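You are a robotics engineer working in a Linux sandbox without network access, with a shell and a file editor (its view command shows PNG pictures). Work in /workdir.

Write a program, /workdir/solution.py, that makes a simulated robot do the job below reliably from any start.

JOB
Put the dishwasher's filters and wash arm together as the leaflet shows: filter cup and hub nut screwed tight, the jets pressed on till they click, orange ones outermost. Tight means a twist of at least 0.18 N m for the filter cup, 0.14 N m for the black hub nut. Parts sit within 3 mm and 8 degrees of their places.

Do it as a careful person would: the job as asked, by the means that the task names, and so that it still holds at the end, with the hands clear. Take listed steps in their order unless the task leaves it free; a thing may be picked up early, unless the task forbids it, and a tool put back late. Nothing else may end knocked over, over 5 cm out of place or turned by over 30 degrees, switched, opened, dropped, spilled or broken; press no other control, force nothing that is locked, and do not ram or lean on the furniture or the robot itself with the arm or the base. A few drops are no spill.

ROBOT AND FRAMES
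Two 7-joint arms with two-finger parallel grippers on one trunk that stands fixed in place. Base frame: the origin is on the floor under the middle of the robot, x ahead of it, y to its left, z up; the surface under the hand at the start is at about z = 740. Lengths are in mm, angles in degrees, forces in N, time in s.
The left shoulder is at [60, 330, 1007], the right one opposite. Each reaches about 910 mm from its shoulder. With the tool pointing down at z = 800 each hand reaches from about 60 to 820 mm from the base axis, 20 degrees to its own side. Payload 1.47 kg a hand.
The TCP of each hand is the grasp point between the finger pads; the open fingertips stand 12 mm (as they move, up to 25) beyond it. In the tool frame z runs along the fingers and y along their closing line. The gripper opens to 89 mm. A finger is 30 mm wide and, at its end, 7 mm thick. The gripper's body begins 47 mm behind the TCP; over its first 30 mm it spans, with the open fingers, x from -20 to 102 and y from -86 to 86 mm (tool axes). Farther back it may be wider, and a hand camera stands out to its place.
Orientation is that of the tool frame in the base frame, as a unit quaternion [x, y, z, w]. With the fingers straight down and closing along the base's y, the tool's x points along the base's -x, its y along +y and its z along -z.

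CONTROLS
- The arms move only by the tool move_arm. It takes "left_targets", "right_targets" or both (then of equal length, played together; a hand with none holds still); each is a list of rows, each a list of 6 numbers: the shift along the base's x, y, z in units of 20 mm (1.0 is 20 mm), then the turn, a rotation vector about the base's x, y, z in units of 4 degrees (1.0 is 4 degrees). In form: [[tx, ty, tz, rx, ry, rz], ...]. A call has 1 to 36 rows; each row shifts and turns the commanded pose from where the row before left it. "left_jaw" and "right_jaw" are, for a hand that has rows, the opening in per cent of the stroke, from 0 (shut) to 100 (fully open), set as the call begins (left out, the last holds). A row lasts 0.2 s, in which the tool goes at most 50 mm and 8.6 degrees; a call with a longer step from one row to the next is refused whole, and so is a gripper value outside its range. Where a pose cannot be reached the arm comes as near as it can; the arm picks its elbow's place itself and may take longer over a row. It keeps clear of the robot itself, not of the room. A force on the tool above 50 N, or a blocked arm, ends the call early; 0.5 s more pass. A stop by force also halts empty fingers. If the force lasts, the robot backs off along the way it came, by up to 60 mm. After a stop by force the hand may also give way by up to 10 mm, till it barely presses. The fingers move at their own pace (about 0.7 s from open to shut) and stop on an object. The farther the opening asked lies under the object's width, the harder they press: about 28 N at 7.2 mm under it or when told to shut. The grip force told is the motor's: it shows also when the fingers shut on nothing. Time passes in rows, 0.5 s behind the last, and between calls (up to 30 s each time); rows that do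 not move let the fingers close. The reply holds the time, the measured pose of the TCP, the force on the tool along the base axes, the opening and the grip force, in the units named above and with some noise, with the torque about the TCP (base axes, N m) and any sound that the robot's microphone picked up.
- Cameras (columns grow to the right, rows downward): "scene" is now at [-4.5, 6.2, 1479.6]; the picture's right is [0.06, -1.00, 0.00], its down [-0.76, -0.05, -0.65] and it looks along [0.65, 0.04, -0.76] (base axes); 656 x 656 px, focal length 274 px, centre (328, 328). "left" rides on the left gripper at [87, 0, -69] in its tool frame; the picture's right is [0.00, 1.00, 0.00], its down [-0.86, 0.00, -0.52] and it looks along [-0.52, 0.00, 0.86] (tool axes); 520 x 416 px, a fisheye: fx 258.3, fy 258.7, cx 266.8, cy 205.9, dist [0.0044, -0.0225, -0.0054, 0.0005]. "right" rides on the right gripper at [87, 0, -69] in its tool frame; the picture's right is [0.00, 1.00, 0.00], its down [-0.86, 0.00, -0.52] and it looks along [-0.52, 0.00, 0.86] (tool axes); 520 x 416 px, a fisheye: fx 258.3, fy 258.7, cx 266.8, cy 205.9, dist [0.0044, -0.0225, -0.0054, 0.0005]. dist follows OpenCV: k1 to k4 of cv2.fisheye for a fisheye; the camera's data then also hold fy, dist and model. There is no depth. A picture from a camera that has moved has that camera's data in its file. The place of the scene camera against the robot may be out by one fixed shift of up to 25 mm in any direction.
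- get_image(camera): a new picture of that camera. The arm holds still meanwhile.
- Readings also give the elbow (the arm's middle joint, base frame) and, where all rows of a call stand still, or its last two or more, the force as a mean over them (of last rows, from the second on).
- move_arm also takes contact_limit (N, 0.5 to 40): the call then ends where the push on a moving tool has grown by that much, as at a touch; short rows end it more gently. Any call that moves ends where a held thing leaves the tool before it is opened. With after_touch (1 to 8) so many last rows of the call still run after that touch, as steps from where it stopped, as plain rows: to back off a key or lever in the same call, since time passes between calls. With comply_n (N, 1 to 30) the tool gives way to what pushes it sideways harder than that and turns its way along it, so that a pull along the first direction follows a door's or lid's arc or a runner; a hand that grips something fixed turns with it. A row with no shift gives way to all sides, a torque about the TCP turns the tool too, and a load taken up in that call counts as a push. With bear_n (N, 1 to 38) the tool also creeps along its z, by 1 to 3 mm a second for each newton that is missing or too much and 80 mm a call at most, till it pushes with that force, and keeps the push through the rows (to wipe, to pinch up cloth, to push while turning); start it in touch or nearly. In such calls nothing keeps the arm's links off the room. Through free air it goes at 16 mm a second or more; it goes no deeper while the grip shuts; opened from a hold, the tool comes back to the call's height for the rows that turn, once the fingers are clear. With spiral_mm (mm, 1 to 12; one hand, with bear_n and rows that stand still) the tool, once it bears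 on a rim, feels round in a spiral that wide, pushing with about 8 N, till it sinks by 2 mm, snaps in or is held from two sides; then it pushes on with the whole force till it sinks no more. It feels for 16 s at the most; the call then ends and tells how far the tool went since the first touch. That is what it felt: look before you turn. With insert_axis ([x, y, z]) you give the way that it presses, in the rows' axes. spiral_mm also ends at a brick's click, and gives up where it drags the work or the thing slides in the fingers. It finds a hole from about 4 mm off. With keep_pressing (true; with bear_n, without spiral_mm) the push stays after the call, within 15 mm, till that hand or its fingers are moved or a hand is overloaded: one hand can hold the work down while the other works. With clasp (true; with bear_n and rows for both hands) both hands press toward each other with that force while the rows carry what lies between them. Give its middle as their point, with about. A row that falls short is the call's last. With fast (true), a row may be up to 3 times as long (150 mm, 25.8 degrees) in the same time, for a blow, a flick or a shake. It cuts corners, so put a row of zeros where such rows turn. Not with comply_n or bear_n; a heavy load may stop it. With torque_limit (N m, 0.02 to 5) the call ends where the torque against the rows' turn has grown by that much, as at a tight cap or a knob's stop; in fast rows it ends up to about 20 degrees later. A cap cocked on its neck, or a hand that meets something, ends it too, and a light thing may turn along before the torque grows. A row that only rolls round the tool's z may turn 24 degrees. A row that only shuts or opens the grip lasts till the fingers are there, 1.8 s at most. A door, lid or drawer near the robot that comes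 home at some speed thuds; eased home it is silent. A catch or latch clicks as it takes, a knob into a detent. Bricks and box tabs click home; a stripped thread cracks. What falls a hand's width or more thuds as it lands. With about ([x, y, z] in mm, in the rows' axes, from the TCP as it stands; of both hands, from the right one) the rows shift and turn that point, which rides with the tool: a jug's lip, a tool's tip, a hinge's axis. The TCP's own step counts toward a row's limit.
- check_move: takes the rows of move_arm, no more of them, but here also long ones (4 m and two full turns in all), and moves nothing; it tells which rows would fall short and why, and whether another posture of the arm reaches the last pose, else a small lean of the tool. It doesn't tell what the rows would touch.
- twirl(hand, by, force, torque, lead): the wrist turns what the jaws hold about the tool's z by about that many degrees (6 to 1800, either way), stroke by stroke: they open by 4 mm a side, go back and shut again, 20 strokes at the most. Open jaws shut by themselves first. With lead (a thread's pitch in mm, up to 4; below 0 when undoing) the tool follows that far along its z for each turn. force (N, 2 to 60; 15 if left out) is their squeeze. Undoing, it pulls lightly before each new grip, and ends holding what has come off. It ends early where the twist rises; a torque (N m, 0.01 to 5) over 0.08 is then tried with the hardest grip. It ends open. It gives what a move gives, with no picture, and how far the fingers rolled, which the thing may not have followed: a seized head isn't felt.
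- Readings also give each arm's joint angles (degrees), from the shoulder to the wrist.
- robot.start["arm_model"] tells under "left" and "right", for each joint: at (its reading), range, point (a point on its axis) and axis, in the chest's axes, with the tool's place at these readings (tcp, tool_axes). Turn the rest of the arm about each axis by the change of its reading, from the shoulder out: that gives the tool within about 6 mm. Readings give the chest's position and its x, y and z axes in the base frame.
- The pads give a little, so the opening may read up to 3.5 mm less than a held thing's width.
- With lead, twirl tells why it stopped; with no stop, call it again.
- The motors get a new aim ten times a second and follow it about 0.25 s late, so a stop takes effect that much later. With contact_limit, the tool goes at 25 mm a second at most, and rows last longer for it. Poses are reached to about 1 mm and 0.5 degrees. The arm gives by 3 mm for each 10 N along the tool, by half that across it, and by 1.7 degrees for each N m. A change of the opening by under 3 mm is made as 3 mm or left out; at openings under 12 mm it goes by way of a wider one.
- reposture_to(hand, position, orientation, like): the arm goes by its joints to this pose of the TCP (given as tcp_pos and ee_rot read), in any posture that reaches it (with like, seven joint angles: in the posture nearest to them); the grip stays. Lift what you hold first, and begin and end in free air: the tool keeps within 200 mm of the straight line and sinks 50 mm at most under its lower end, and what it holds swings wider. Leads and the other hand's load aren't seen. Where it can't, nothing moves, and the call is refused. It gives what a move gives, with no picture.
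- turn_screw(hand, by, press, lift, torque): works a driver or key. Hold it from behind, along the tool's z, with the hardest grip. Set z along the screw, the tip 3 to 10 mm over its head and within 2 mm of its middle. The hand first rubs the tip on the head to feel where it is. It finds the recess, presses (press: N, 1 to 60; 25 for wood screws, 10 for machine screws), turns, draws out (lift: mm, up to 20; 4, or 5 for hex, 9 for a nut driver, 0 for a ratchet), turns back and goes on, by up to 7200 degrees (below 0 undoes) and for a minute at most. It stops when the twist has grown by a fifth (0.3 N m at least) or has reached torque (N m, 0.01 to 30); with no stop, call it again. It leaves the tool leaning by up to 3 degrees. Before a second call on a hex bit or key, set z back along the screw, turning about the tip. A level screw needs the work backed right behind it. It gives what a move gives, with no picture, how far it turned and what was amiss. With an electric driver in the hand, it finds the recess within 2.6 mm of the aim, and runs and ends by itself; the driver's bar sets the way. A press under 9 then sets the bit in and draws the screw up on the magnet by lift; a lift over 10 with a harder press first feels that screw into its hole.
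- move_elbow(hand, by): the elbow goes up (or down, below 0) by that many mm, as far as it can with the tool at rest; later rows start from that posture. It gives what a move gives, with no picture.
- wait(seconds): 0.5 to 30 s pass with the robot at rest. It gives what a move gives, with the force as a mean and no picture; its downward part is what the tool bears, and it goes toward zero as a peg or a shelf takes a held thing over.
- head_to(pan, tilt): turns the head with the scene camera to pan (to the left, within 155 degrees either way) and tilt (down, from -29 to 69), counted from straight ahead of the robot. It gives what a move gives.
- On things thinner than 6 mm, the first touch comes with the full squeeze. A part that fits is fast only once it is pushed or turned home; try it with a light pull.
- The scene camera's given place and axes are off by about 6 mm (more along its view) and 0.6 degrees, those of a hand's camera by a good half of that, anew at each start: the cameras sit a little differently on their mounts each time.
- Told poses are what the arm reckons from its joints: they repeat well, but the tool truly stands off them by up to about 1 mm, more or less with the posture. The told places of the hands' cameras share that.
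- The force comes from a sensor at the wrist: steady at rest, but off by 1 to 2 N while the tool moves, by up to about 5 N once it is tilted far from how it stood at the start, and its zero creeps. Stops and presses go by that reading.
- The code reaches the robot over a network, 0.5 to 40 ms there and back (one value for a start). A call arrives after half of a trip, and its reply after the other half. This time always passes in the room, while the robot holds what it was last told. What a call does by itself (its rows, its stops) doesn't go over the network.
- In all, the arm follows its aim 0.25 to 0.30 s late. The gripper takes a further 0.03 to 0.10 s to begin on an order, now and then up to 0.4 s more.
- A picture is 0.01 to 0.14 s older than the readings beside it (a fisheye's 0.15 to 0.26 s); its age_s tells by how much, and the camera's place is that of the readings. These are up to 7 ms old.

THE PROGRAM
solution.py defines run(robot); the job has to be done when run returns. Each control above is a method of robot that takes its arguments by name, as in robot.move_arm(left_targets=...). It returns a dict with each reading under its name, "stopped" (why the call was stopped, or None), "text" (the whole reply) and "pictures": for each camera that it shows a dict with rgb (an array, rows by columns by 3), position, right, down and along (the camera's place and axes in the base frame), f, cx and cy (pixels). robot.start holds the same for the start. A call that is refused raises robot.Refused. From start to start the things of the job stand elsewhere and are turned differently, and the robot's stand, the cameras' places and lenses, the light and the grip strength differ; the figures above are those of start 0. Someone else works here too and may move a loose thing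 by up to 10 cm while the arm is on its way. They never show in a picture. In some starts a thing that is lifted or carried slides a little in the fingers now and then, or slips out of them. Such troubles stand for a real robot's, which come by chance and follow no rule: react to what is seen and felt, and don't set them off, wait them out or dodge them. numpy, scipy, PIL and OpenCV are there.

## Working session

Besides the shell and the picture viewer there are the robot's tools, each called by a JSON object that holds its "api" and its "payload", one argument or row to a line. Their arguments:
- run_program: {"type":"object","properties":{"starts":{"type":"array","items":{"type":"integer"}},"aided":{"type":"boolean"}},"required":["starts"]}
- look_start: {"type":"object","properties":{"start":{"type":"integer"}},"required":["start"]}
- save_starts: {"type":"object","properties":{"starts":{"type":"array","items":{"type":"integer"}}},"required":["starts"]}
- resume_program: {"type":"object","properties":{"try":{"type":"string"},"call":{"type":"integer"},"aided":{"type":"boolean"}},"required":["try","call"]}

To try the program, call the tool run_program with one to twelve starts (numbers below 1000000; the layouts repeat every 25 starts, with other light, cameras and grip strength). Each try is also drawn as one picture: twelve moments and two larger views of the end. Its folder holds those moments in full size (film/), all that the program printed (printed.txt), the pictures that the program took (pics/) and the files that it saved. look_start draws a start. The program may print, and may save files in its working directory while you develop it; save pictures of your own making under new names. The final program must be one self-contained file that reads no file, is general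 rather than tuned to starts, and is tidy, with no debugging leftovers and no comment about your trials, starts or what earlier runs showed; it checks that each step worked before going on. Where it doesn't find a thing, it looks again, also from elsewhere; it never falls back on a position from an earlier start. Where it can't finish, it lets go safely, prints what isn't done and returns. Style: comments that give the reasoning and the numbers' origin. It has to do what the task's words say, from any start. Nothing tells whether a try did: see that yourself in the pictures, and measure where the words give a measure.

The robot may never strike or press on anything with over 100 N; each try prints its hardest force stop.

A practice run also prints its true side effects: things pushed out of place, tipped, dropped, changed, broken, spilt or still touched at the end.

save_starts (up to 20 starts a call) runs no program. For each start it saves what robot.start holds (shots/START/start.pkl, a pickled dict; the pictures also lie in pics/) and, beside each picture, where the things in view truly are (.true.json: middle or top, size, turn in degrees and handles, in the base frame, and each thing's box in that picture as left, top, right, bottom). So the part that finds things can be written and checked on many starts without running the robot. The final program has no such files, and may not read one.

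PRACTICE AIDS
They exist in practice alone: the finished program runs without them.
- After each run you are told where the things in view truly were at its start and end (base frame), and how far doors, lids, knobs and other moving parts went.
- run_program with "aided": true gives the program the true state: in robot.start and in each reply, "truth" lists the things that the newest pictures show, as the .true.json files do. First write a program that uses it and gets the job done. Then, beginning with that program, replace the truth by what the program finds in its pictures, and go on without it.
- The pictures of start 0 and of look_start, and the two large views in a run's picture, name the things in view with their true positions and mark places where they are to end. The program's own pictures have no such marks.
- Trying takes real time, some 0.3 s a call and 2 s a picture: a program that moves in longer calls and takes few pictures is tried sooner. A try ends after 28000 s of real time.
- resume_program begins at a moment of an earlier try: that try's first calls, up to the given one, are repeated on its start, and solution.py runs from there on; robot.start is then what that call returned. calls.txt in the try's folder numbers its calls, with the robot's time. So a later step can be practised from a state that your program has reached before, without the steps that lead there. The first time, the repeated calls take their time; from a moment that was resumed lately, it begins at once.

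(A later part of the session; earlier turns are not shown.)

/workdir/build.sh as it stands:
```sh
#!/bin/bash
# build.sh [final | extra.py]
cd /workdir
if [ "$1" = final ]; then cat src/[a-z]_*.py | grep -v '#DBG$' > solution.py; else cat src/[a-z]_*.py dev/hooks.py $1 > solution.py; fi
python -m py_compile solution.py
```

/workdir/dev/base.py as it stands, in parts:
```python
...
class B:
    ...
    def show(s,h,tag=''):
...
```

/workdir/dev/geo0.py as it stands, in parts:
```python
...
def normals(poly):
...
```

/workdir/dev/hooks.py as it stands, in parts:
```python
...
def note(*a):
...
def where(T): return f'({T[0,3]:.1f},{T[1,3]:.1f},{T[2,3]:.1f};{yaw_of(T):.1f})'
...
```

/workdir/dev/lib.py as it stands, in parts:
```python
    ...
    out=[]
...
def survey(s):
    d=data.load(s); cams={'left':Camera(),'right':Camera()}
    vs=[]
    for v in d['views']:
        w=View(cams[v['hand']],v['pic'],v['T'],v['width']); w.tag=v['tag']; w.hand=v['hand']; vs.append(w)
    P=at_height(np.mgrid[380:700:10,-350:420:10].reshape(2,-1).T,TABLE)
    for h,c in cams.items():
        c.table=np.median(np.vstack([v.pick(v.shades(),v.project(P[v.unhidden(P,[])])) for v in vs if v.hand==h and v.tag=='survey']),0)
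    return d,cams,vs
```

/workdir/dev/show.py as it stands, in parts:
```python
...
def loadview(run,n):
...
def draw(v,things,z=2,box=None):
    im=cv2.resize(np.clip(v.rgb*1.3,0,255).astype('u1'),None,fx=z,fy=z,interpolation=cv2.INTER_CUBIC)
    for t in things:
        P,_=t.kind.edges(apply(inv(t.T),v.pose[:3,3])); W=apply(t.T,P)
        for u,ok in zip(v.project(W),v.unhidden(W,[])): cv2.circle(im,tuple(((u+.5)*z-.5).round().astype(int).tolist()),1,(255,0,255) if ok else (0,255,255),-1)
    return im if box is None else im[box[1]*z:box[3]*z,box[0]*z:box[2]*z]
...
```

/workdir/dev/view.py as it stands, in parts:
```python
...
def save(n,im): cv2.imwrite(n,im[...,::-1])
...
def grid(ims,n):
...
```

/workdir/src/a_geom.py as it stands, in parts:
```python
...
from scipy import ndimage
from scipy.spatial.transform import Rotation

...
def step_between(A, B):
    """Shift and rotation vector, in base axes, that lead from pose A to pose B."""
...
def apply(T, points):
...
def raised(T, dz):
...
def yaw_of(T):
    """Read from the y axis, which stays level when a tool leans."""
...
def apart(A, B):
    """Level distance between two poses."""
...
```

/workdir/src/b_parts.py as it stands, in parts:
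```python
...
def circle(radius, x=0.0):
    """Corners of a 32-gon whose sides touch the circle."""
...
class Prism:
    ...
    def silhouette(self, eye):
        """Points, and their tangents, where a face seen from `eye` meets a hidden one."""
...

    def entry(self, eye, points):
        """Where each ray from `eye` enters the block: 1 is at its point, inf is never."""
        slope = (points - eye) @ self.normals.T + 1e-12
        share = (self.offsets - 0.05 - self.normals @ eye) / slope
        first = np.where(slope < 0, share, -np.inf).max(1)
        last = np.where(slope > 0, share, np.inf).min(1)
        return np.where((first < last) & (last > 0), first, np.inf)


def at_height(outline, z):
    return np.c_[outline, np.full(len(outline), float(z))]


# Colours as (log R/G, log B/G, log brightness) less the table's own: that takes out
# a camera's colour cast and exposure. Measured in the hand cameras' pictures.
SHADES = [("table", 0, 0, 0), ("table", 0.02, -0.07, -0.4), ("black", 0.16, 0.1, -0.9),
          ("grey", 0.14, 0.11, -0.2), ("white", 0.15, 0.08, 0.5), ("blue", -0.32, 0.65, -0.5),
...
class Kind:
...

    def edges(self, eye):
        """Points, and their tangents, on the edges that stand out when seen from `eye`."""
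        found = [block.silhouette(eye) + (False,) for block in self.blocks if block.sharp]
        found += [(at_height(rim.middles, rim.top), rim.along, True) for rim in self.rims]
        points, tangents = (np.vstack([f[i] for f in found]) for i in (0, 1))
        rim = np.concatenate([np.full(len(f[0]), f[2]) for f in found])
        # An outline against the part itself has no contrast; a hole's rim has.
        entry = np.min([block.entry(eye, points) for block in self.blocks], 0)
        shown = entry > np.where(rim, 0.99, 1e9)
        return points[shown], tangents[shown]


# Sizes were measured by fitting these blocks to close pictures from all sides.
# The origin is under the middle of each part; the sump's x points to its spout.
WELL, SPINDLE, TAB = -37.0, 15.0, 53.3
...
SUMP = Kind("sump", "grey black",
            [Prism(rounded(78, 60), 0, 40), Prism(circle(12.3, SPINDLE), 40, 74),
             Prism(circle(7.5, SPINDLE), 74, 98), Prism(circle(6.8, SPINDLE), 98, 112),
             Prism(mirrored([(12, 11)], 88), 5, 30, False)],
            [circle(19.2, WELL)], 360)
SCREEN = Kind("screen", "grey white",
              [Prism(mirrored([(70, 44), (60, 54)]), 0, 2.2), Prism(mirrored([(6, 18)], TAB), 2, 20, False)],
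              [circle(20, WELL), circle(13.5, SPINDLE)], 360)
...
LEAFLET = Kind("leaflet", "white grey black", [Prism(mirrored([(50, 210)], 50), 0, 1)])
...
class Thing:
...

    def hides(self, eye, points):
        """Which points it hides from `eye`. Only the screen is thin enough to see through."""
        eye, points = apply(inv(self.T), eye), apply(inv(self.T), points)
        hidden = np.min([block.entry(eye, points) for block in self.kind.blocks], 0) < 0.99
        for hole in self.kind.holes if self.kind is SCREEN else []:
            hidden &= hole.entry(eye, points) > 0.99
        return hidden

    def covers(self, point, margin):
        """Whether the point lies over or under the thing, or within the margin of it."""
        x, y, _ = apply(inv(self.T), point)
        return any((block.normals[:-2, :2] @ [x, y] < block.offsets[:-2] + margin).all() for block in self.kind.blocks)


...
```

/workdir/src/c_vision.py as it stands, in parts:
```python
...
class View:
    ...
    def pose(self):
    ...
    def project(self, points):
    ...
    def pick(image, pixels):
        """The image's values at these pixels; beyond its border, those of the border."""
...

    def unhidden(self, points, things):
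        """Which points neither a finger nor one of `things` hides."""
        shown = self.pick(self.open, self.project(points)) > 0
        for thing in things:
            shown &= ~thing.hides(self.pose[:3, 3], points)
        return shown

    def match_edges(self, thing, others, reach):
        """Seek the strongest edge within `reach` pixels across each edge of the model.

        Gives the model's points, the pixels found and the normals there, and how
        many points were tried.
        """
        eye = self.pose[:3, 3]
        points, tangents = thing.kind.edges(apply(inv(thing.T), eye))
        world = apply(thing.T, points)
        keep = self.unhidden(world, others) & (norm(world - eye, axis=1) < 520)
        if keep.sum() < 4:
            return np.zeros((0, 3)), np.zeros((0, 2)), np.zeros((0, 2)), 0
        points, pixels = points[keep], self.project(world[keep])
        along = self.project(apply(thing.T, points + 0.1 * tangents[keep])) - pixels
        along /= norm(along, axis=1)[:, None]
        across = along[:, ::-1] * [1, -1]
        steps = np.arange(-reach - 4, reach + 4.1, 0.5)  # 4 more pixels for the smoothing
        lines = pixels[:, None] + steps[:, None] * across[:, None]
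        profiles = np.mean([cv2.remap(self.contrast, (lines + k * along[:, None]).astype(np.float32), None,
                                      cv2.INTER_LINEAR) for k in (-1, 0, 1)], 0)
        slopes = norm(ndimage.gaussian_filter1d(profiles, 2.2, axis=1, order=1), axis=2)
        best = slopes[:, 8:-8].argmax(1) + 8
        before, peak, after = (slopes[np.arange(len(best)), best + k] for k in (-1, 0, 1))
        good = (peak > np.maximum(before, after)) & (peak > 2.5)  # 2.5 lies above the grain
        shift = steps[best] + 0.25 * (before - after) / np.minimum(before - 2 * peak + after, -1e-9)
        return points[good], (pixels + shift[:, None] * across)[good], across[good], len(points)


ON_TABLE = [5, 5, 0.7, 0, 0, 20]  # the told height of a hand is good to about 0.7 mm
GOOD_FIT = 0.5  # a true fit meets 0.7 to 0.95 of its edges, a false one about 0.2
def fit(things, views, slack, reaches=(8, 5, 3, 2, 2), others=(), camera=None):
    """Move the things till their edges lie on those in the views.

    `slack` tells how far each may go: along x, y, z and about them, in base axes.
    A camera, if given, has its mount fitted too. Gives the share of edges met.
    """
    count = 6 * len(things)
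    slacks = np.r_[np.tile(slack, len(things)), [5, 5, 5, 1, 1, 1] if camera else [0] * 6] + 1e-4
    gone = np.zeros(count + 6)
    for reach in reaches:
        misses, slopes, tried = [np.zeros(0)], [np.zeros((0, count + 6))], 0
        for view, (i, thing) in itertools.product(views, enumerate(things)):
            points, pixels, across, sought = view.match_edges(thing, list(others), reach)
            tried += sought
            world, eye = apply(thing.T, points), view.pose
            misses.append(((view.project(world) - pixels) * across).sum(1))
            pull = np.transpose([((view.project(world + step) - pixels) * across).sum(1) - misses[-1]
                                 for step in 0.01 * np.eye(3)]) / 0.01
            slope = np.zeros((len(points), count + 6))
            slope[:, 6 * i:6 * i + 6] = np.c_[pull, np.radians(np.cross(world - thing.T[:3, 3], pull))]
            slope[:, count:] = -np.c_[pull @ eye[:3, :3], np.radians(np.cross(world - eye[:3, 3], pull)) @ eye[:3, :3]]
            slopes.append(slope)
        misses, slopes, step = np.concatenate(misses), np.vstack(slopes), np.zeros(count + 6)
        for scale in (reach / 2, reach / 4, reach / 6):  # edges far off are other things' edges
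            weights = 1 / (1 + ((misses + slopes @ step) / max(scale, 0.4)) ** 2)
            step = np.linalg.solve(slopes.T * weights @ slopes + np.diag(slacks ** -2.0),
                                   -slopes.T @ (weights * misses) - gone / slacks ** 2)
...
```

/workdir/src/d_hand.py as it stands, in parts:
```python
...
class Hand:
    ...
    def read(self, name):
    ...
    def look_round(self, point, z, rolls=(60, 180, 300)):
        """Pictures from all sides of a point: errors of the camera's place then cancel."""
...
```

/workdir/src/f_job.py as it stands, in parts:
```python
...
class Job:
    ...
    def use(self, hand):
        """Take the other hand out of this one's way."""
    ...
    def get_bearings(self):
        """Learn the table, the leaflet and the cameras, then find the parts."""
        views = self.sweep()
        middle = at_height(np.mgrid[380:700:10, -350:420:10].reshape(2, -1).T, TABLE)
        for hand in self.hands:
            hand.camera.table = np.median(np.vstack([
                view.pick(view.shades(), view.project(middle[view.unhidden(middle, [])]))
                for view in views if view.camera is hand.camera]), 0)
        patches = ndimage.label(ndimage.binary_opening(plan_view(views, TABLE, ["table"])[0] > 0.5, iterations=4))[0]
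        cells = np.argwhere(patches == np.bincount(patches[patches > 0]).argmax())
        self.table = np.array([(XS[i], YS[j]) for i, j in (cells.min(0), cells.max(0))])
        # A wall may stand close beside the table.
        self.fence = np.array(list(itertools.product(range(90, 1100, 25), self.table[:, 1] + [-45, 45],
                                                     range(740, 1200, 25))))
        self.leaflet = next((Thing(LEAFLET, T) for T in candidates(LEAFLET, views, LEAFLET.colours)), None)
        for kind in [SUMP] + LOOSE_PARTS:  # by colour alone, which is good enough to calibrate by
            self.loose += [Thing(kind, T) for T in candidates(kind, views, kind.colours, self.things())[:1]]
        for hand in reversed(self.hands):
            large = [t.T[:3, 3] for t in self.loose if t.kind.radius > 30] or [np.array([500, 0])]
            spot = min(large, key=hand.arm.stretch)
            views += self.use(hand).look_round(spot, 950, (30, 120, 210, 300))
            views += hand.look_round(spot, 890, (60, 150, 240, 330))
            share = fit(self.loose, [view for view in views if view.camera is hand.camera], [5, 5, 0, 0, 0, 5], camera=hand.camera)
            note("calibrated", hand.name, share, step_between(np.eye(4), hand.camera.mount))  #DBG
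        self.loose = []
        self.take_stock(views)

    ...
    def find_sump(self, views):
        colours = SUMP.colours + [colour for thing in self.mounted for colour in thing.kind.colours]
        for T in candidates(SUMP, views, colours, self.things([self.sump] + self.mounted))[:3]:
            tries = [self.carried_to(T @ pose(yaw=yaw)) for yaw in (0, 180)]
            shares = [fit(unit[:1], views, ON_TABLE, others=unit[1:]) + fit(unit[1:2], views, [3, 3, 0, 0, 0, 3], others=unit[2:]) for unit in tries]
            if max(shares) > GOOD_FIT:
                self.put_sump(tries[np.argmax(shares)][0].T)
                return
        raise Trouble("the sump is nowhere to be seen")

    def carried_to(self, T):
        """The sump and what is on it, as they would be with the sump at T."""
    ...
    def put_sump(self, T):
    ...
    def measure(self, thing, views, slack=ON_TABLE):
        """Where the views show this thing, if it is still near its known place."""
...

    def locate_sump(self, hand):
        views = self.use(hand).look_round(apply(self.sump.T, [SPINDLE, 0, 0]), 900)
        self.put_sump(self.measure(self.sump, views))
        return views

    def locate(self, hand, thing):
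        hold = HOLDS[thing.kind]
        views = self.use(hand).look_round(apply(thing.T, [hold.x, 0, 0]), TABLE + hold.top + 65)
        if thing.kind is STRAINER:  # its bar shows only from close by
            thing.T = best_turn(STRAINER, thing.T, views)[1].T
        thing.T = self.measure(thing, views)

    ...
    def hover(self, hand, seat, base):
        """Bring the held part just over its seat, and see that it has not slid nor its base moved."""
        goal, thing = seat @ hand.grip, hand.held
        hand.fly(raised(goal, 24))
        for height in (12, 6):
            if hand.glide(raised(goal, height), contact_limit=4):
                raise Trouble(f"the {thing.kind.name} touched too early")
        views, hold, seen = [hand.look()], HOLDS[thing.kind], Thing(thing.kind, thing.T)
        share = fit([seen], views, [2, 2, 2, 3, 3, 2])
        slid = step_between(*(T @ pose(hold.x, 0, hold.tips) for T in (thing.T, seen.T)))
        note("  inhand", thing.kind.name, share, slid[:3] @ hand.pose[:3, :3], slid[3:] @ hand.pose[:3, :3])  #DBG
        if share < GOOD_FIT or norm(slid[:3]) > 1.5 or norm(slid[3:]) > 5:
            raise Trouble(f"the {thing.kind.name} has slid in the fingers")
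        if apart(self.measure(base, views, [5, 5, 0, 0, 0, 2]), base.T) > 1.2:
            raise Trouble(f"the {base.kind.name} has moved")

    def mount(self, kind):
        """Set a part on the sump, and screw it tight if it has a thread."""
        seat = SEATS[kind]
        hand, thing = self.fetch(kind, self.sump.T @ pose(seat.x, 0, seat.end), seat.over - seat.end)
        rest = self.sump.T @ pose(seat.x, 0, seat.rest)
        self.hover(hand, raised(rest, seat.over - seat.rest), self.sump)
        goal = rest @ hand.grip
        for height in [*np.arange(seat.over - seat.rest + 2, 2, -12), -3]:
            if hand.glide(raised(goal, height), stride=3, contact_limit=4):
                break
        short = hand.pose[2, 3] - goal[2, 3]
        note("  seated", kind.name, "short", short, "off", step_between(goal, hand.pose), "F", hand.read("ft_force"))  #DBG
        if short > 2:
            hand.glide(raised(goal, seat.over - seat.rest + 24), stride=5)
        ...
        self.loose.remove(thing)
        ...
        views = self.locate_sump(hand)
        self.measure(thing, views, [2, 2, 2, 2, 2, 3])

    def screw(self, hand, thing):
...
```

View /tmp/a.png

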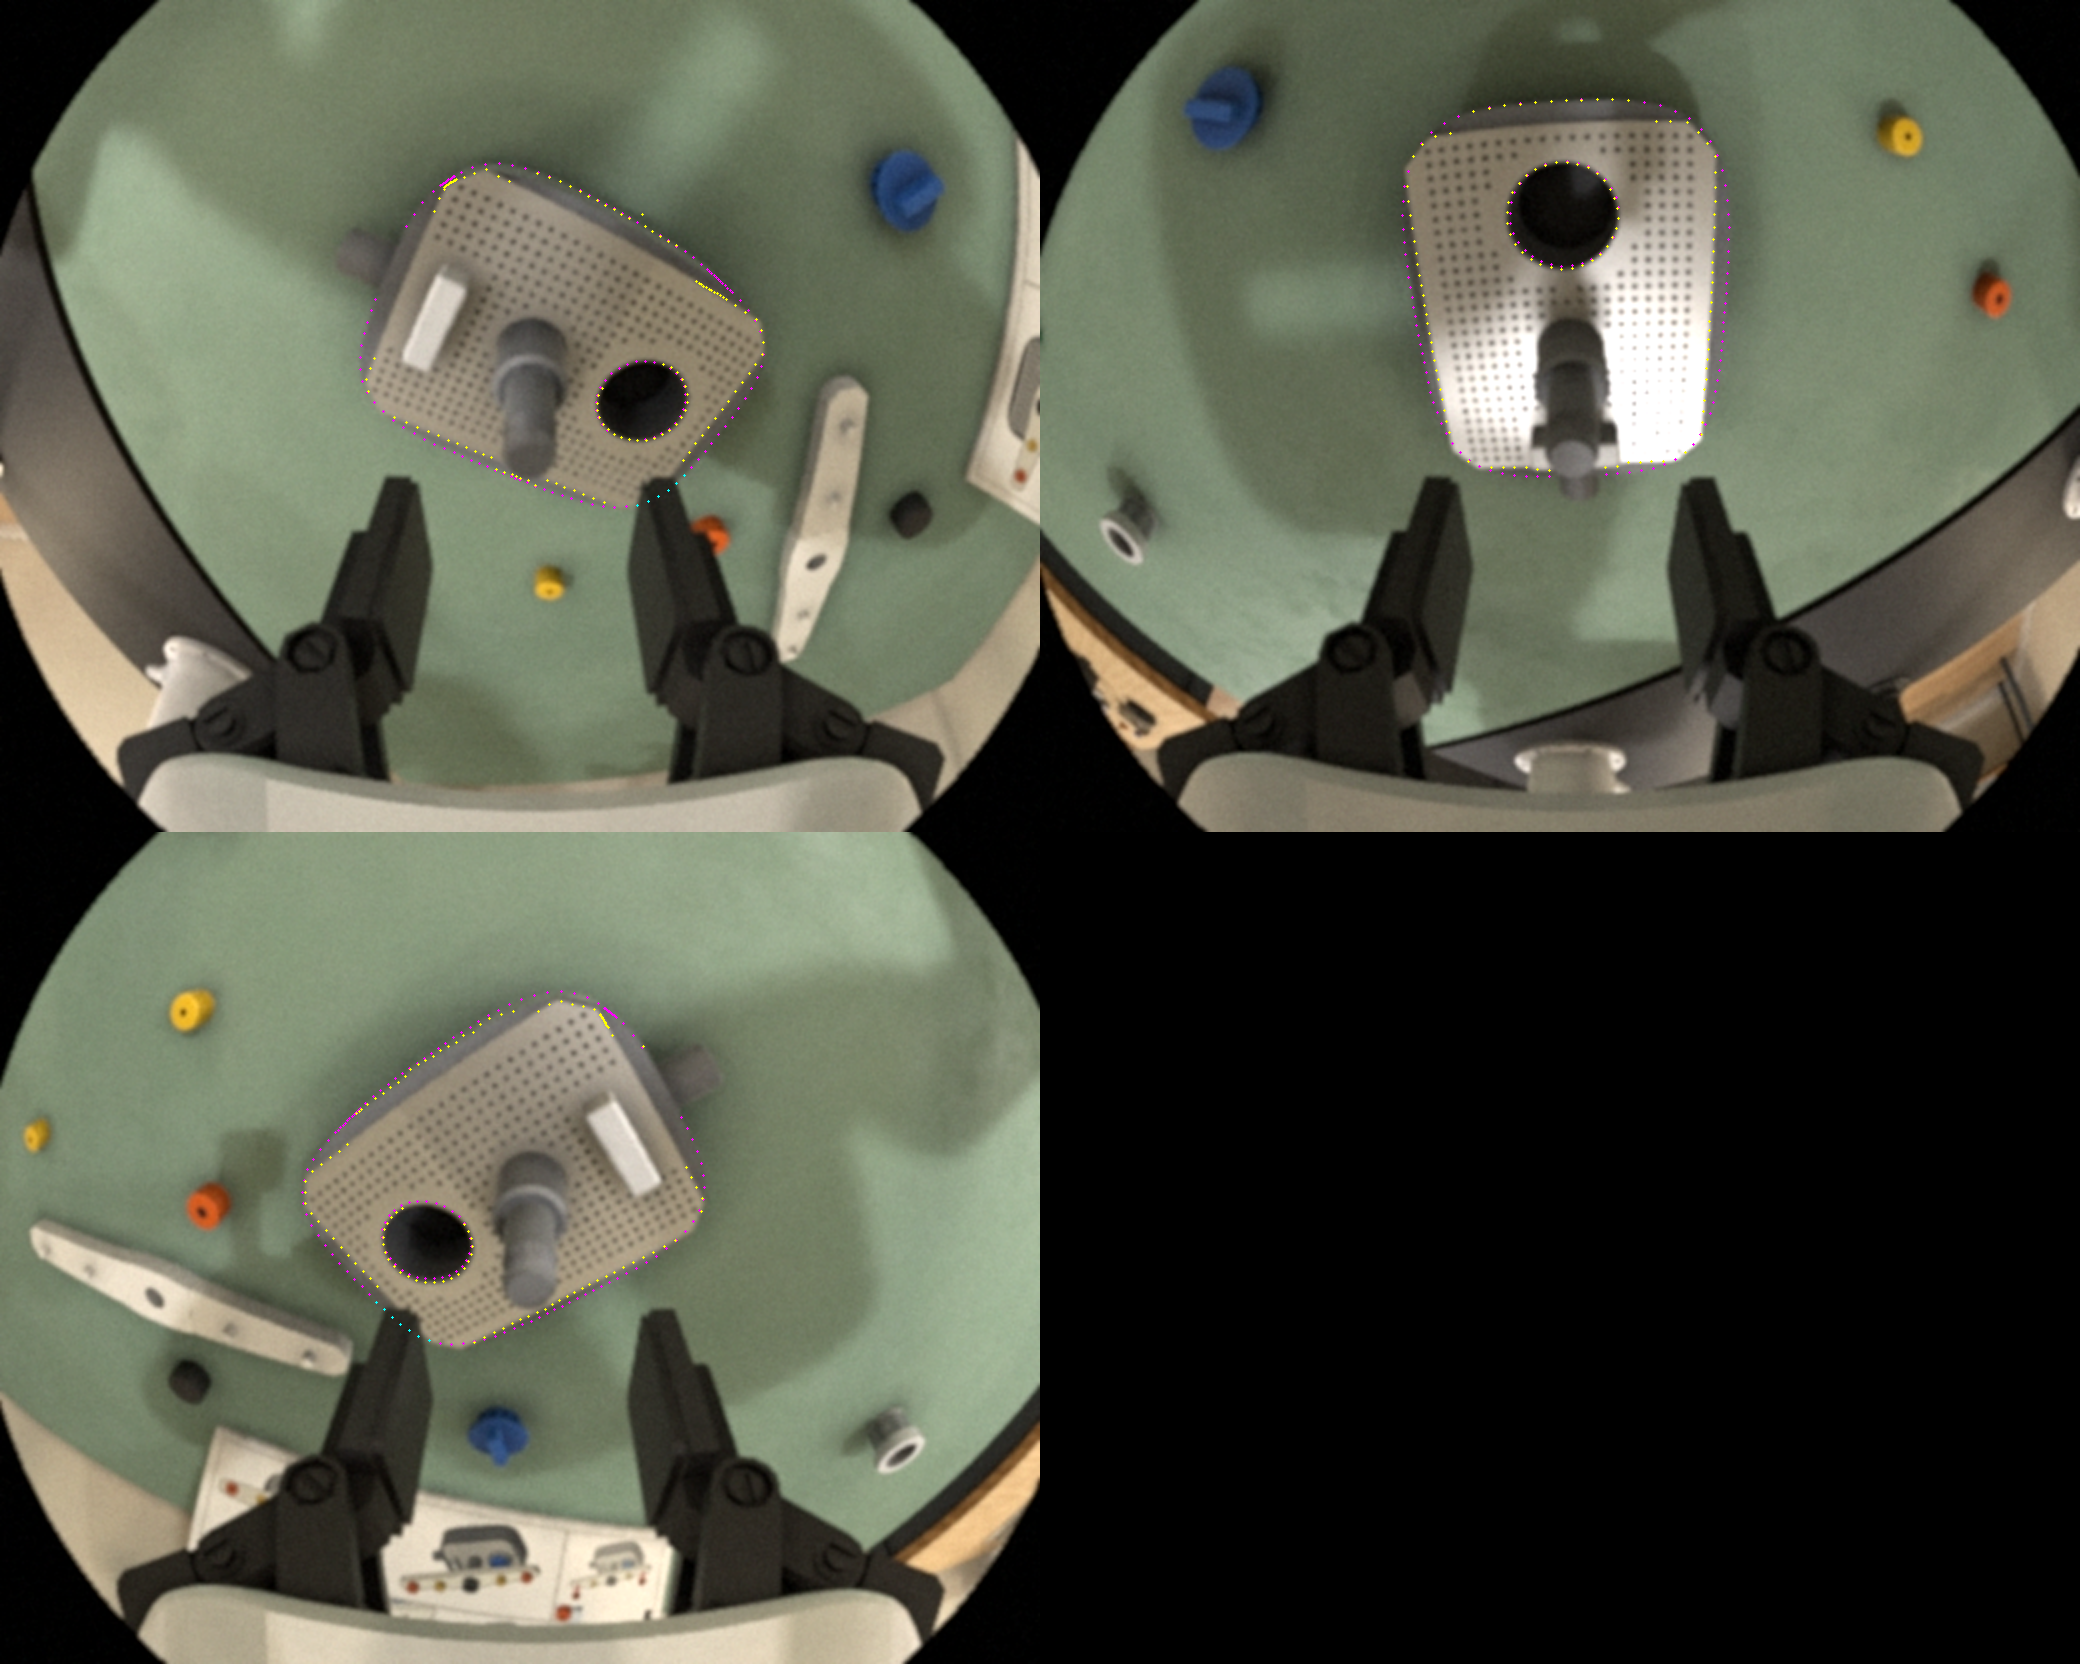

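```bash
cd /workdir; python - <<'E'
s=open('src/b_parts.py').read()
s=s.replace('''        found = [block.silhouette(eye) + (False,) for block in self.blocks if block.sharp]''','''        found = [block.silhouette(eye) + (self is SUMP,) for block in self.blocks if block.sharp]''')
s=s.replace('''        # An outline against the part itself has no contrast; a hole's rim has.''','''        # An outline against the part itself has no contrast; rims and the spindle have.''')
open('src/b_parts.py','w').write(s)
s=open('src/c_vision.py').read()
i=s.index('    def unhidden'); j=s.index('        along = self.project(apply(thing.T')
s=s[:i]+'''    def is_open(self, points):
        return self.pick(self.open, self.project(points)) > 0

    def clear_edges(self, thing, others):
        """The thing's edges in plain view: points, tangents, and the pixels free around each."""
        eye = self.pose[:3, 3]
        points, tangents = thing.kind.edges(apply(inv(thing.T), eye))
        world = apply(thing.T, points)
        keep = self.is_open(world) & (norm(world - eye, axis=1) < 520)  # farther off it is a blur
        free = np.full(len(points), np.inf)
        for other in others:
            if other.kind is not LEAFLET and apart(other.T, thing.T) < other.kind.radius + thing.kind.radius + 90:
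                keep &= ~other.hides(eye, world)
                rivals = apply(other.T, other.kind.edges(apply(inv(other.T), eye))[0])
                rivals = rivals[~thing.hides(eye, rivals)]
                free = np.minimum(free, cdist(self.project(world), self.project(rivals)).min(1, initial=np.inf))
        return points[keep], tangents[keep], free[keep]

    def match_edges(self, T, points, tangents, reach):
        """Seek the strongest edge within `reach` pixels across each edge of a part at T.

        Gives the points that have one, the pixels where it lies and its normals.
        """
        pixels = self.project(apply(T, points))
'''+s[j:]
s=s.replace("along = self.project(apply(thing.T, points + 0.1 * tangents[keep])) - pixels","along = self.project(apply(T, points + 0.1 * tangents)) - pixels")
s=s.replace("across[good], len(points)","across[good]")
s=s.replace('''    gone = np.zeros(count + 6)
    for reach in reaches:
        misses, slopes, tried = [np.zeros(0)], [np.zeros((0, count + 6))], 0
        for view, (i, thing) in itertools.product(views, enumerate(things)):
            points, pixels, across, sought = view.match_edges(thing, list(others), reach)
            tried += sought
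''','''    gone = np.zeros(count + 6)
    edges = [(view, i, thing, *view.clear_edges(thing, others)) for view in views for i, thing in enumerate(things)]
    for reach in reaches:
        misses, slopes, tried = [np.zeros(0)], [np.zeros((0, count + 6))], 0
        for view, i, thing, points, tangents, free in edges:
            alone = free > reach + 4  # else another part's edge would be taken for this one
            if not alone.any():
                continue
            tried += alone.sum()
            points, pixels, across = view.match_edges(thing.T, points[alone], tangents[alone], reach)
''')
open('src/c_vision.py','w').write(s)
s=open('src/f_job.py').read()
s=s.replace("middle[view.unhidden(middle, [])]","middle[view.is_open(middle)]")
open('src/f_job.py','w').write(s)
s=open('src/a_geom.py').read()
s=s.replace("from scipy.spatial.transform","from scipy.spatial.distance import cdist\nfrom scipy.spatial.transform")
open('src/a_geom.py','w').write(s)
E
sed -i 's/v.unhidden(P,\[\])/v.is_open(P)/' dev/lib.py; sed -i 's/v.unhidden(W,\[\])/v.is_open(W)/' dev/show.py
cat > /tmp/t.py <<'E'
__name__='x'
exec(open('/workdir/dev/show.py').read())
for ns in ((41,42,43),(49,),(50,51,52),(53,54,55),(80,81,82),(50,),(51,),(52,)):
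  vs=[loadview('022',n) for n in ns]
  for d in (pose(),pose(3,-2,0,1.5),pose(-2,-3,0,-2)):
    S=Thing(SUMP,pose(478.7,-13.4,740.2,143.4)@d); t0=time.time()
    o=[Thing(SCREEN,raised(S.T,40))] if ns[0]>49 else [vs[0].inhand] if ns[0]==49 else []
    q=fit([S],vs,ON_TABLE,others=o); print(ns,f'{q:.2f}',S.T[:3,3],f'{yaw_of(S.T):.2f}',apply(S.T,[SPINDLE,0,0])[:2],f'{time.time()-t0:.2f}')
E
python /tmp/t.py
```

```text
(41, 42, 43) 0.62 [478.63 -13.48 739.96] 143.49 [466.57  -4.56] 0.04
(41, 42, 43) 0.62 [478.65 -13.5  739.93] 143.50 [466.59  -4.57] 0.02
(41, 42, 43) 0.62 [478.64 -13.48 739.95] 143.50 [466.58  -4.56] 0.02
(49,) 0.75 [478.72 -14.16 739.58] 143.78 [466.62  -5.3 ] 0.01
(49,) 0.71 [478.74 -14.12 739.58] 143.71 [466.65  -5.24] 0.01
(49,) 0.87 [478.65 -14.22 739.58] 143.92 [466.53  -5.38] 0.01
(50, 51, 52) 0.52 [478.49 -13.53 739.46] 143.79 [466.39  -4.67] 0.03
(50, 51, 52) 0.51 [478.53 -13.53 739.47] 143.79 [466.43  -4.67] 0.02
(50, 51, 52) 0.33 [477.98 -14.43 739.38] 139.68 [466.55  -4.73] 0.02
(53, 54, 55) 0.49 [478.69 -13.43 739.64] 143.73 [466.6   -4.55] 0.03
(53, 54, 55) 0.49 [478.7  -13.44 739.73] 143.74 [466.61  -4.57] 0.02
(53, 54, 55) 0.48 [478.68 -13.46 739.78] 143.61 [466.61  -4.56] 0.02
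(80, 81, 82) 0.52 [478.65 -13.5  739.78] 143.92 [466.53  -4.67] 0.03
(80, 81, 82) 0.52 [478.66 -13.51 739.8 ] 143.91 [466.54  -4.67] 0.02
(80, 81, 82) 0.31 [478.14 -14.46 739.37] 139.38 [466.75  -4.69] 0.02
(50,) 0.54 [478.82 -13.46 739.67] 143.79 [466.72  -4.59] 0.01
(50,) 0.56 [478.88 -13.41 739.72] 143.78 [466.78  -4.55] 0.01
(50,) 0.29 [480.07  -9.41 740.34] 146.66 [467.54  -1.16] 0.01
(51,) 0.57 [478.5  -13.73 739.64] 143.41 [466.45  -4.79] 0.01
(51,) 0.35 [480.28 -12.64 740.39] 150.94 [467.17  -5.35] 0.01
(51,) 0.39 [478.4  -14.94 740.16] 139.65 [466.97  -5.23] 0.01
(52,) 0.35 [479.12 -11.95 740.22] 152.01 [465.88  -4.91] 0.01
(52,) 0.31 [475.88 -15.83 740.08] 132.14 [465.82  -4.71] 0.01
(52,) 0.28 [475.5  -16.39 739.98] 129.05 [466.05  -4.74] 0.01
```

```bash
cd /workdir; cat > /tmp/t.py <<'E'
__name__='x'
exec(open('/workdir/dev/show.py').read())
vs=[loadview('022',n) for n in (41,42,43,50,51,52)]
S=Thing(SUMP,pose(478.65,-13.45,740.0,143.45))
ims=[]
for v in vs:
    u=v.project(apply(S.T,[[15,0,75]]))[0].astype(int)
    im=draw(v,[S],7); P,T,f=v.clear_edges(S,[]); P,U,N=v.match_edges(S.T,P,T,2)
    for w in U: cv2.circle(im,tuple(((w+.5)*7-.5).round().astype(int).tolist()),1,(255,255,0),-1)
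    ims.append(im[(u[1]-55)*7:(u[1]+55)*7,(u[0]-45)*7:(u[0]+45)*7])
save('/tmp/a.png',grid(ims,3))
E
python /tmp/t.py
```

```text
(no output)
```

View /tmp/a.png

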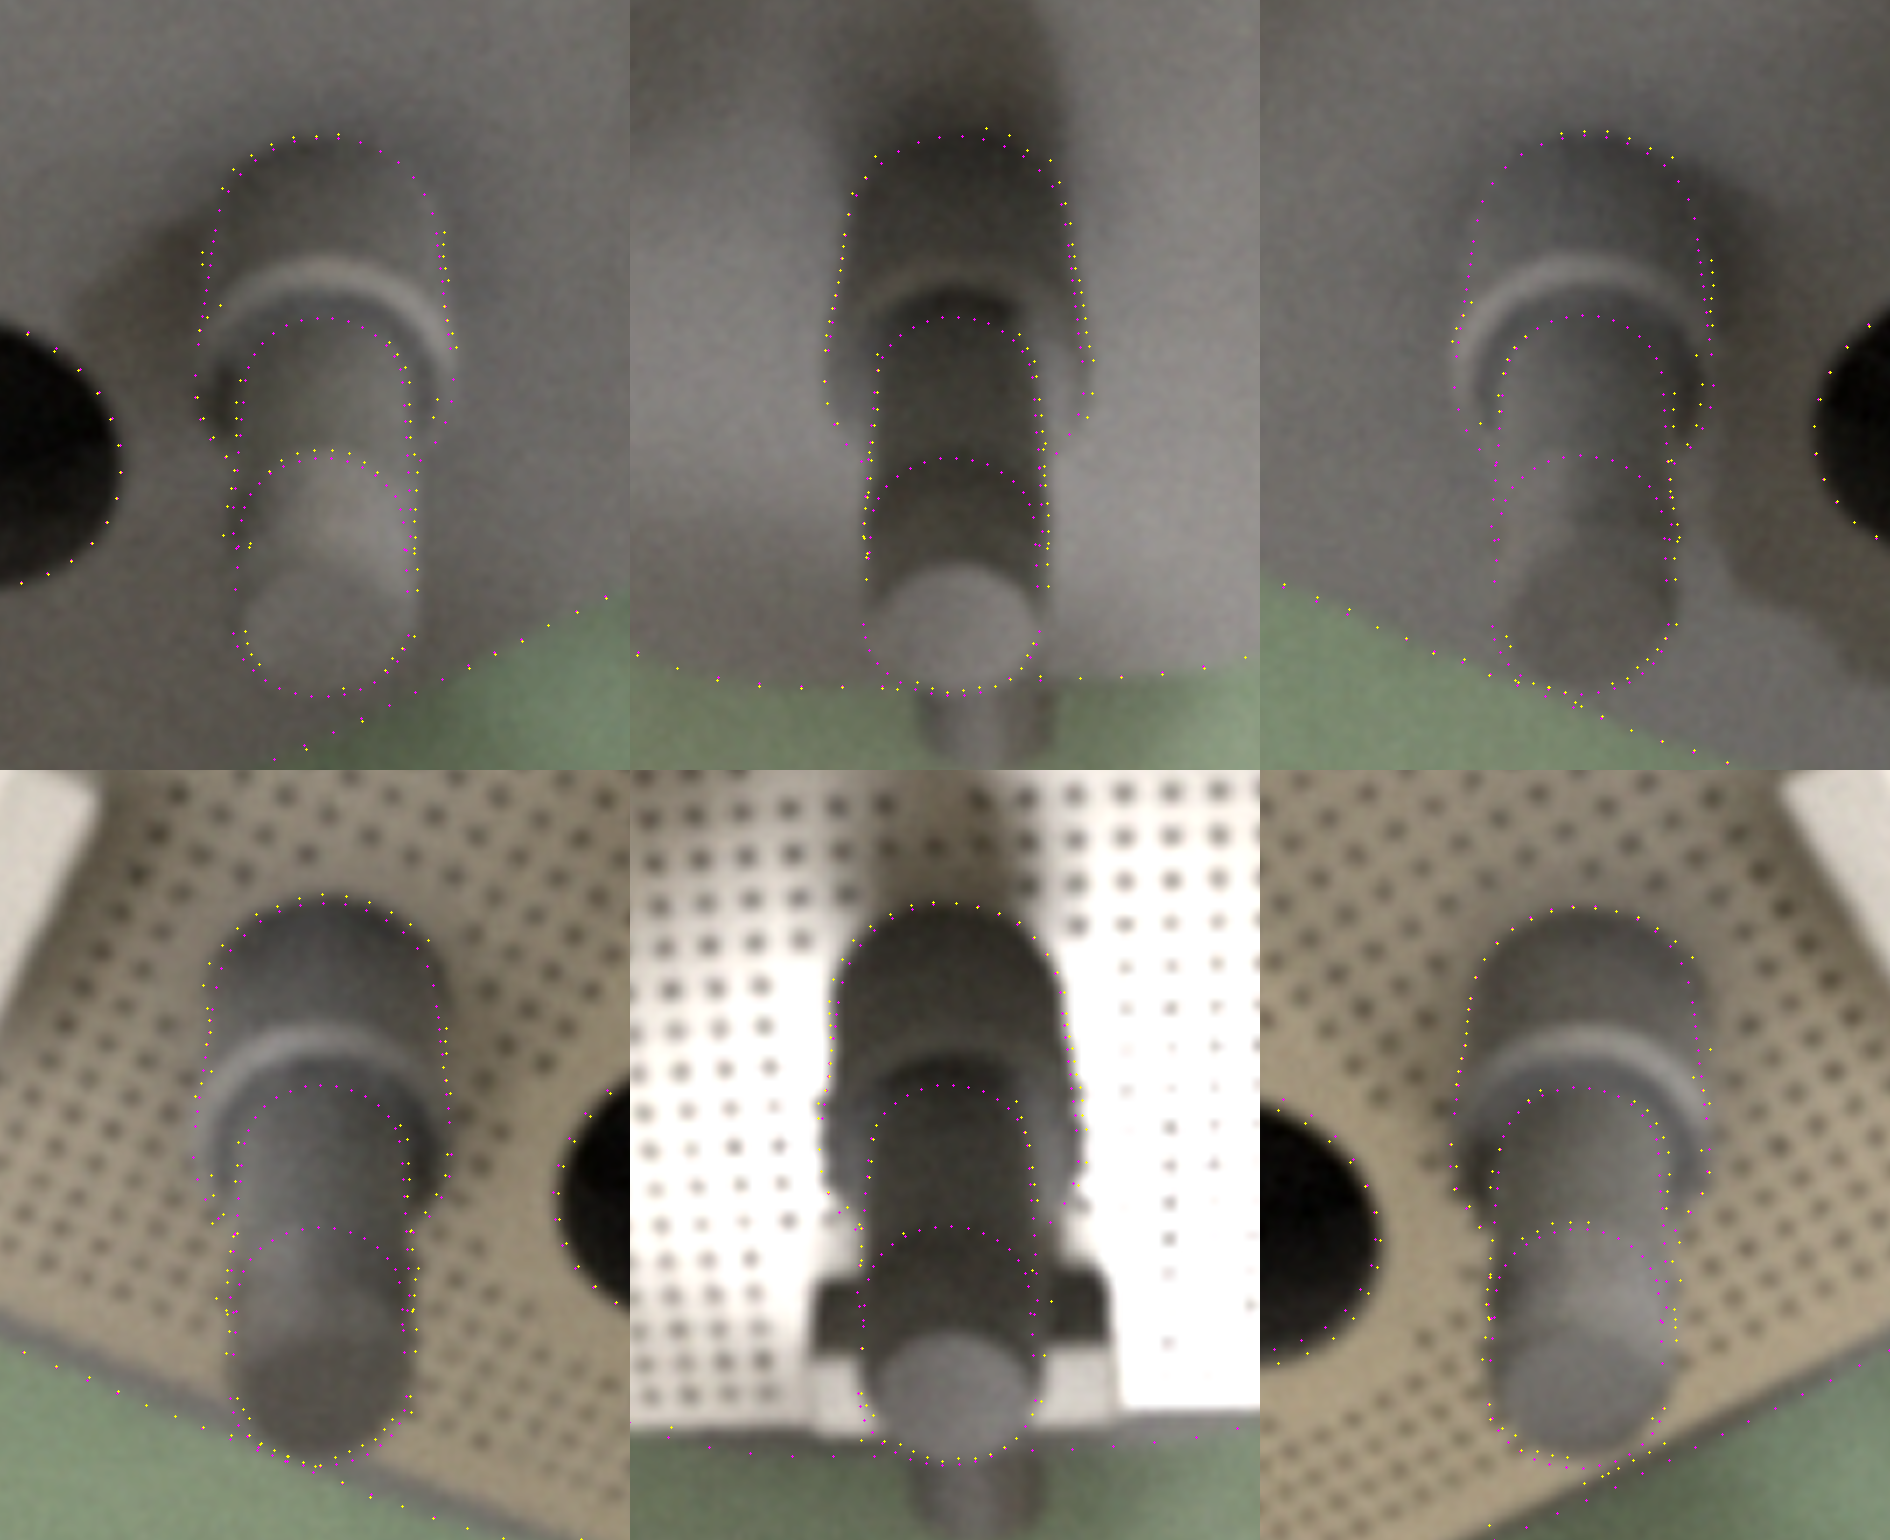

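```bash
cd /workdir; python - <<'E'
s=open('src/b_parts.py').read()
i=s.index('    def edges(self'); j=s.index('# Sizes were measured')
s=s[:i]+'''    def entry(self, eye, points):
        return np.min([block.entry(eye, points) for block in self.blocks], 0)

    def edges(self, eye):
        """The outline and rims seen from `eye`: points, tangents, and how far behind each
        point the ray meets the part again (inf for rims, which stand out even then)."""
        found = [block.silhouette(eye) + (False,) for block in self.blocks if block.sharp]
        found += [(at_height(rim.middles, rim.top), rim.along, True) for rim in self.rims]
        points, tangents = (np.vstack([f[i] for f in found]) for i in (0, 1))
        rim = np.concatenate([np.full(len(f[0]), f[2]) for f in found])
        entry = self.entry(eye, points)
        shown = entry > 0.99
        return points[shown], tangents[shown], np.where(rim, np.inf, entry)[shown]


'''+s[j:]
i=s.index('    def hides(self'); j=s.index('    def covers(self')
s=s[:i]+'''    def entry(self, eye, points):
        """Where the rays from `eye` meet it. Only the screen is thin enough to see through."""
        eye, points = apply(inv(self.T), eye), apply(inv(self.T), points)
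        entry = self.kind.entry(eye, points)
        for hole in self.kind.holes if self.kind is SCREEN else []:
            entry[hole.entry(eye, points) < entry + 1e-6] = np.inf
        return entry

'''+s[j:]
open('src/b_parts.py','w').write(s)
s=open('src/c_vision.py').read()
i=s.index("        points, tangents = thing.kind.edges(apply"); j=s.index('    def match_edges')
s=s[:i]+'''        points, tangents, itself = thing.kind.edges(apply(inv(thing.T), eye))
        world = apply(thing.T, points)
        free, met = np.full((2, len(points)), np.inf)
        for other in others:
            if other.kind is not LEAFLET and apart(other.T, thing.T) < other.kind.radius + thing.kind.radius + 90:
                met = np.minimum(met, other.entry(eye, world))
                rivals = apply(other.T, other.kind.edges(apply(inv(other.T), eye))[0])
                rivals = rivals[thing.entry(eye, rivals) > 0.99]
                free = np.minimum(free, cdist(self.project(world), self.project(rivals)).min(1, initial=np.inf))
        # An outline against the part itself has no contrast, and one far off is a blur.
        keep = (met > 0.99) & ((met < itself) | (itself == np.inf)) & (norm(world - eye, axis=1) < 520)
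        keep &= self.is_open(world)
        return points[keep], tangents[keep], free[keep]

'''+s[j:]
open('src/c_vision.py','w').write(s)
s=open('src/f_job.py').read()
i=s.index('    def locate_sump'); j=s.index('    def locate(self')
s=s[:i]+'''    def measure_sump(self, views):
        """The screen, once it is on, has the clearer outline; the spindle then corrects for its play."""
        if not self.mounted:
            return self.measure(self.sump, views)
        screen = self.mounted[0]
        sump, *unit = self.carried_to(self.measure(screen, views) @ inv(screen.T) @ self.sump.T)
        share = fit([sump], views, [0.5, 0.5, 0.2, 0, 0, 0.2], (2, 2), unit)
        note("  sump", share, where(sump.T), "spindle", apply(sump.T, [SPINDLE, 0, 0]), "screen", step_between(np.eye(4), inv(sump.T) @ unit[0].T))  #DBG
        return sump.T

    def locate_sump(self, hand):
        views = self.use(hand).look_round(apply(self.sump.T, [SPINDLE, 0, 0]), 900)
        self.put_sump(self.measure_sump(views))
        return views

'''+s[j:]
s=s.replace('''        if apart(self.measure(base, views, [5, 5, 0, 0, 0, 2]), base.T) > 1.2:''','''        if apart(self.measure(base, views, [5, 5, 0, 0, 0, 2]), base.T) > 1.5:''')
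s=s.replace("self.hover(hand, raised(rest, seat.over - seat.rest), self.sump)","self.hover(hand, raised(rest, seat.over - seat.rest), (self.mounted + [self.sump])[0])")
s=s.replace('''        self.measure(thing, views, [2, 2, 2, 2, 2, 3])
''','''        thing.T = self.measure(thing, views, [2, 2, 2, 2, 2, 3])
''')
s=s.replace('''            shares = [fit(unit[:1], views, ON_TABLE, others=unit[1:]) + fit(unit[1:2], views, [3, 3, 0, 0, 0, 3], others=unit[2:]) for unit in tries]
            if max(shares) > GOOD_FIT:
                self.put_sump(tries[np.argmax(shares)][0].T)
                return''','''            mark = min(1, len(self.mounted))  # the screen if it is on, else the sump
            shares = [fit([unit[mark]], views, ON_TABLE, others=unit[mark + 1:]) for unit in tries]
            if max(shares) > GOOD_FIT:
                T = tries[np.argmax(shares)][mark].T
                self.put_sump(T @ inv(self.mounted[0].T) @ self.sump.T if mark else T)
                return''')
open('src/f_job.py','w').write(s)
E
sed -i 's/P,_=t.kind.edges(apply(inv(t.T),v.pose\[:3,3\]))/P=t.kind.edges(apply(inv(t.T),v.pose[:3,3]))[0]/' dev/show.py
cat > /tmp/t.py <<'E'
__name__='x'
exec(open('/workdir/dev/show.py').read())
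for ns in ((41,42,43),(50,51,52),(53,54,55),(80,81,82),(50,),(51,),(52,)):
  vs=[loadview('022',n) for n in ns]
  for d in (pose(),pose(3,-2,0,1.5),pose(-2,-3,0,-2)):
    S=Thing(SUMP,pose(478.7,-13.4,740.2,143.4)@d); t0=time.time(); q2=0
    if ns[0]<49: q=fit([S],vs,ON_TABLE)
    else:
        C=Thing(SCREEN,raised(S.T,40)); q=fit([C],vs,ON_TABLE,others=[S]); S.T=raised(C.T,-40); q2=fit([S],vs,[.5,.5,.2,0,0,.2],(2,2),[C])
    print(ns,f'{q:.2f} {q2:.2f}',S.T[:3,3],f'{yaw_of(S.T):.2f}',apply(S.T,[SPINDLE,0,0])[:2],f'{time.time()-t0:.2f}')
E
python /tmp/t.py; ./build.sh
```

```text
(41, 42, 43) 0.86 0.00 [478.67 -13.43 740.18] 143.42 [466.63  -4.49] 0.03
(41, 42, 43) 0.85 0.00 [478.69 -13.44 740.18] 143.42 [466.65  -4.5 ] 0.01
(41, 42, 43) 0.87 0.00 [478.68 -13.43 740.18] 143.42 [466.64  -4.49] 0.01
(50, 51, 52) 0.99 0.62 [478.48 -13.38 740.38] 143.76 [466.38  -4.51] 0.04
(50, 51, 52) 0.99 0.62 [478.48 -13.38 740.36] 143.75 [466.38  -4.51] 0.02
(50, 51, 52) 0.99 0.61 [478.47 -13.38 740.4 ] 143.76 [466.37  -4.51] 0.02
(53, 54, 55) 0.99 0.61 [478.71 -13.29 740.46] 143.71 [466.62  -4.41] 0.03
(53, 54, 55) 0.99 0.60 [478.71 -13.29 740.46] 143.71 [466.62  -4.41] 0.02
(53, 54, 55) 0.99 0.61 [478.71 -13.28 740.5 ] 143.72 [466.62  -4.41] 0.02
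(80, 81, 82) 0.99 0.63 [478.63 -13.32 740.65] 143.79 [466.53  -4.46] 0.03
(80, 81, 82) 0.99 0.63 [478.63 -13.32 740.63] 143.79 [466.53  -4.46] 0.02
(80, 81, 82) 0.99 0.63 [478.64 -13.32 740.66] 143.79 [466.53  -4.46] 0.02
(50,) 0.98 0.67 [478.74 -13.33 740.18] 143.84 [466.63  -4.48] 0.01
(50,) 1.00 0.67 [478.75 -13.32 740.17] 143.85 [466.63  -4.48] 0.01
(50,) 1.00 0.66 [478.75 -13.33 740.2 ] 143.85 [466.64  -4.48] 0.01
(51,) 1.00 0.60 [478.42 -13.53 740.46] 143.74 [466.32  -4.66] 0.01
(51,) 1.00 0.62 [478.42 -13.53 740.48] 143.74 [466.32  -4.66] 0.01
(51,) 1.00 0.60 [478.42 -13.53 740.46] 143.75 [466.32  -4.66] 0.01
(52,) 1.00 0.49 [478.9  -12.68 740.4 ] 143.80 [466.8   -3.82] 0.01
(52,) 1.00 0.49 [478.9  -12.67 740.4 ] 143.81 [466.8   -3.82] 0.01
(52,) 1.00 0.48 [478.91 -12.68 740.41] 143.82 [466.8   -3.82] 0.01
```

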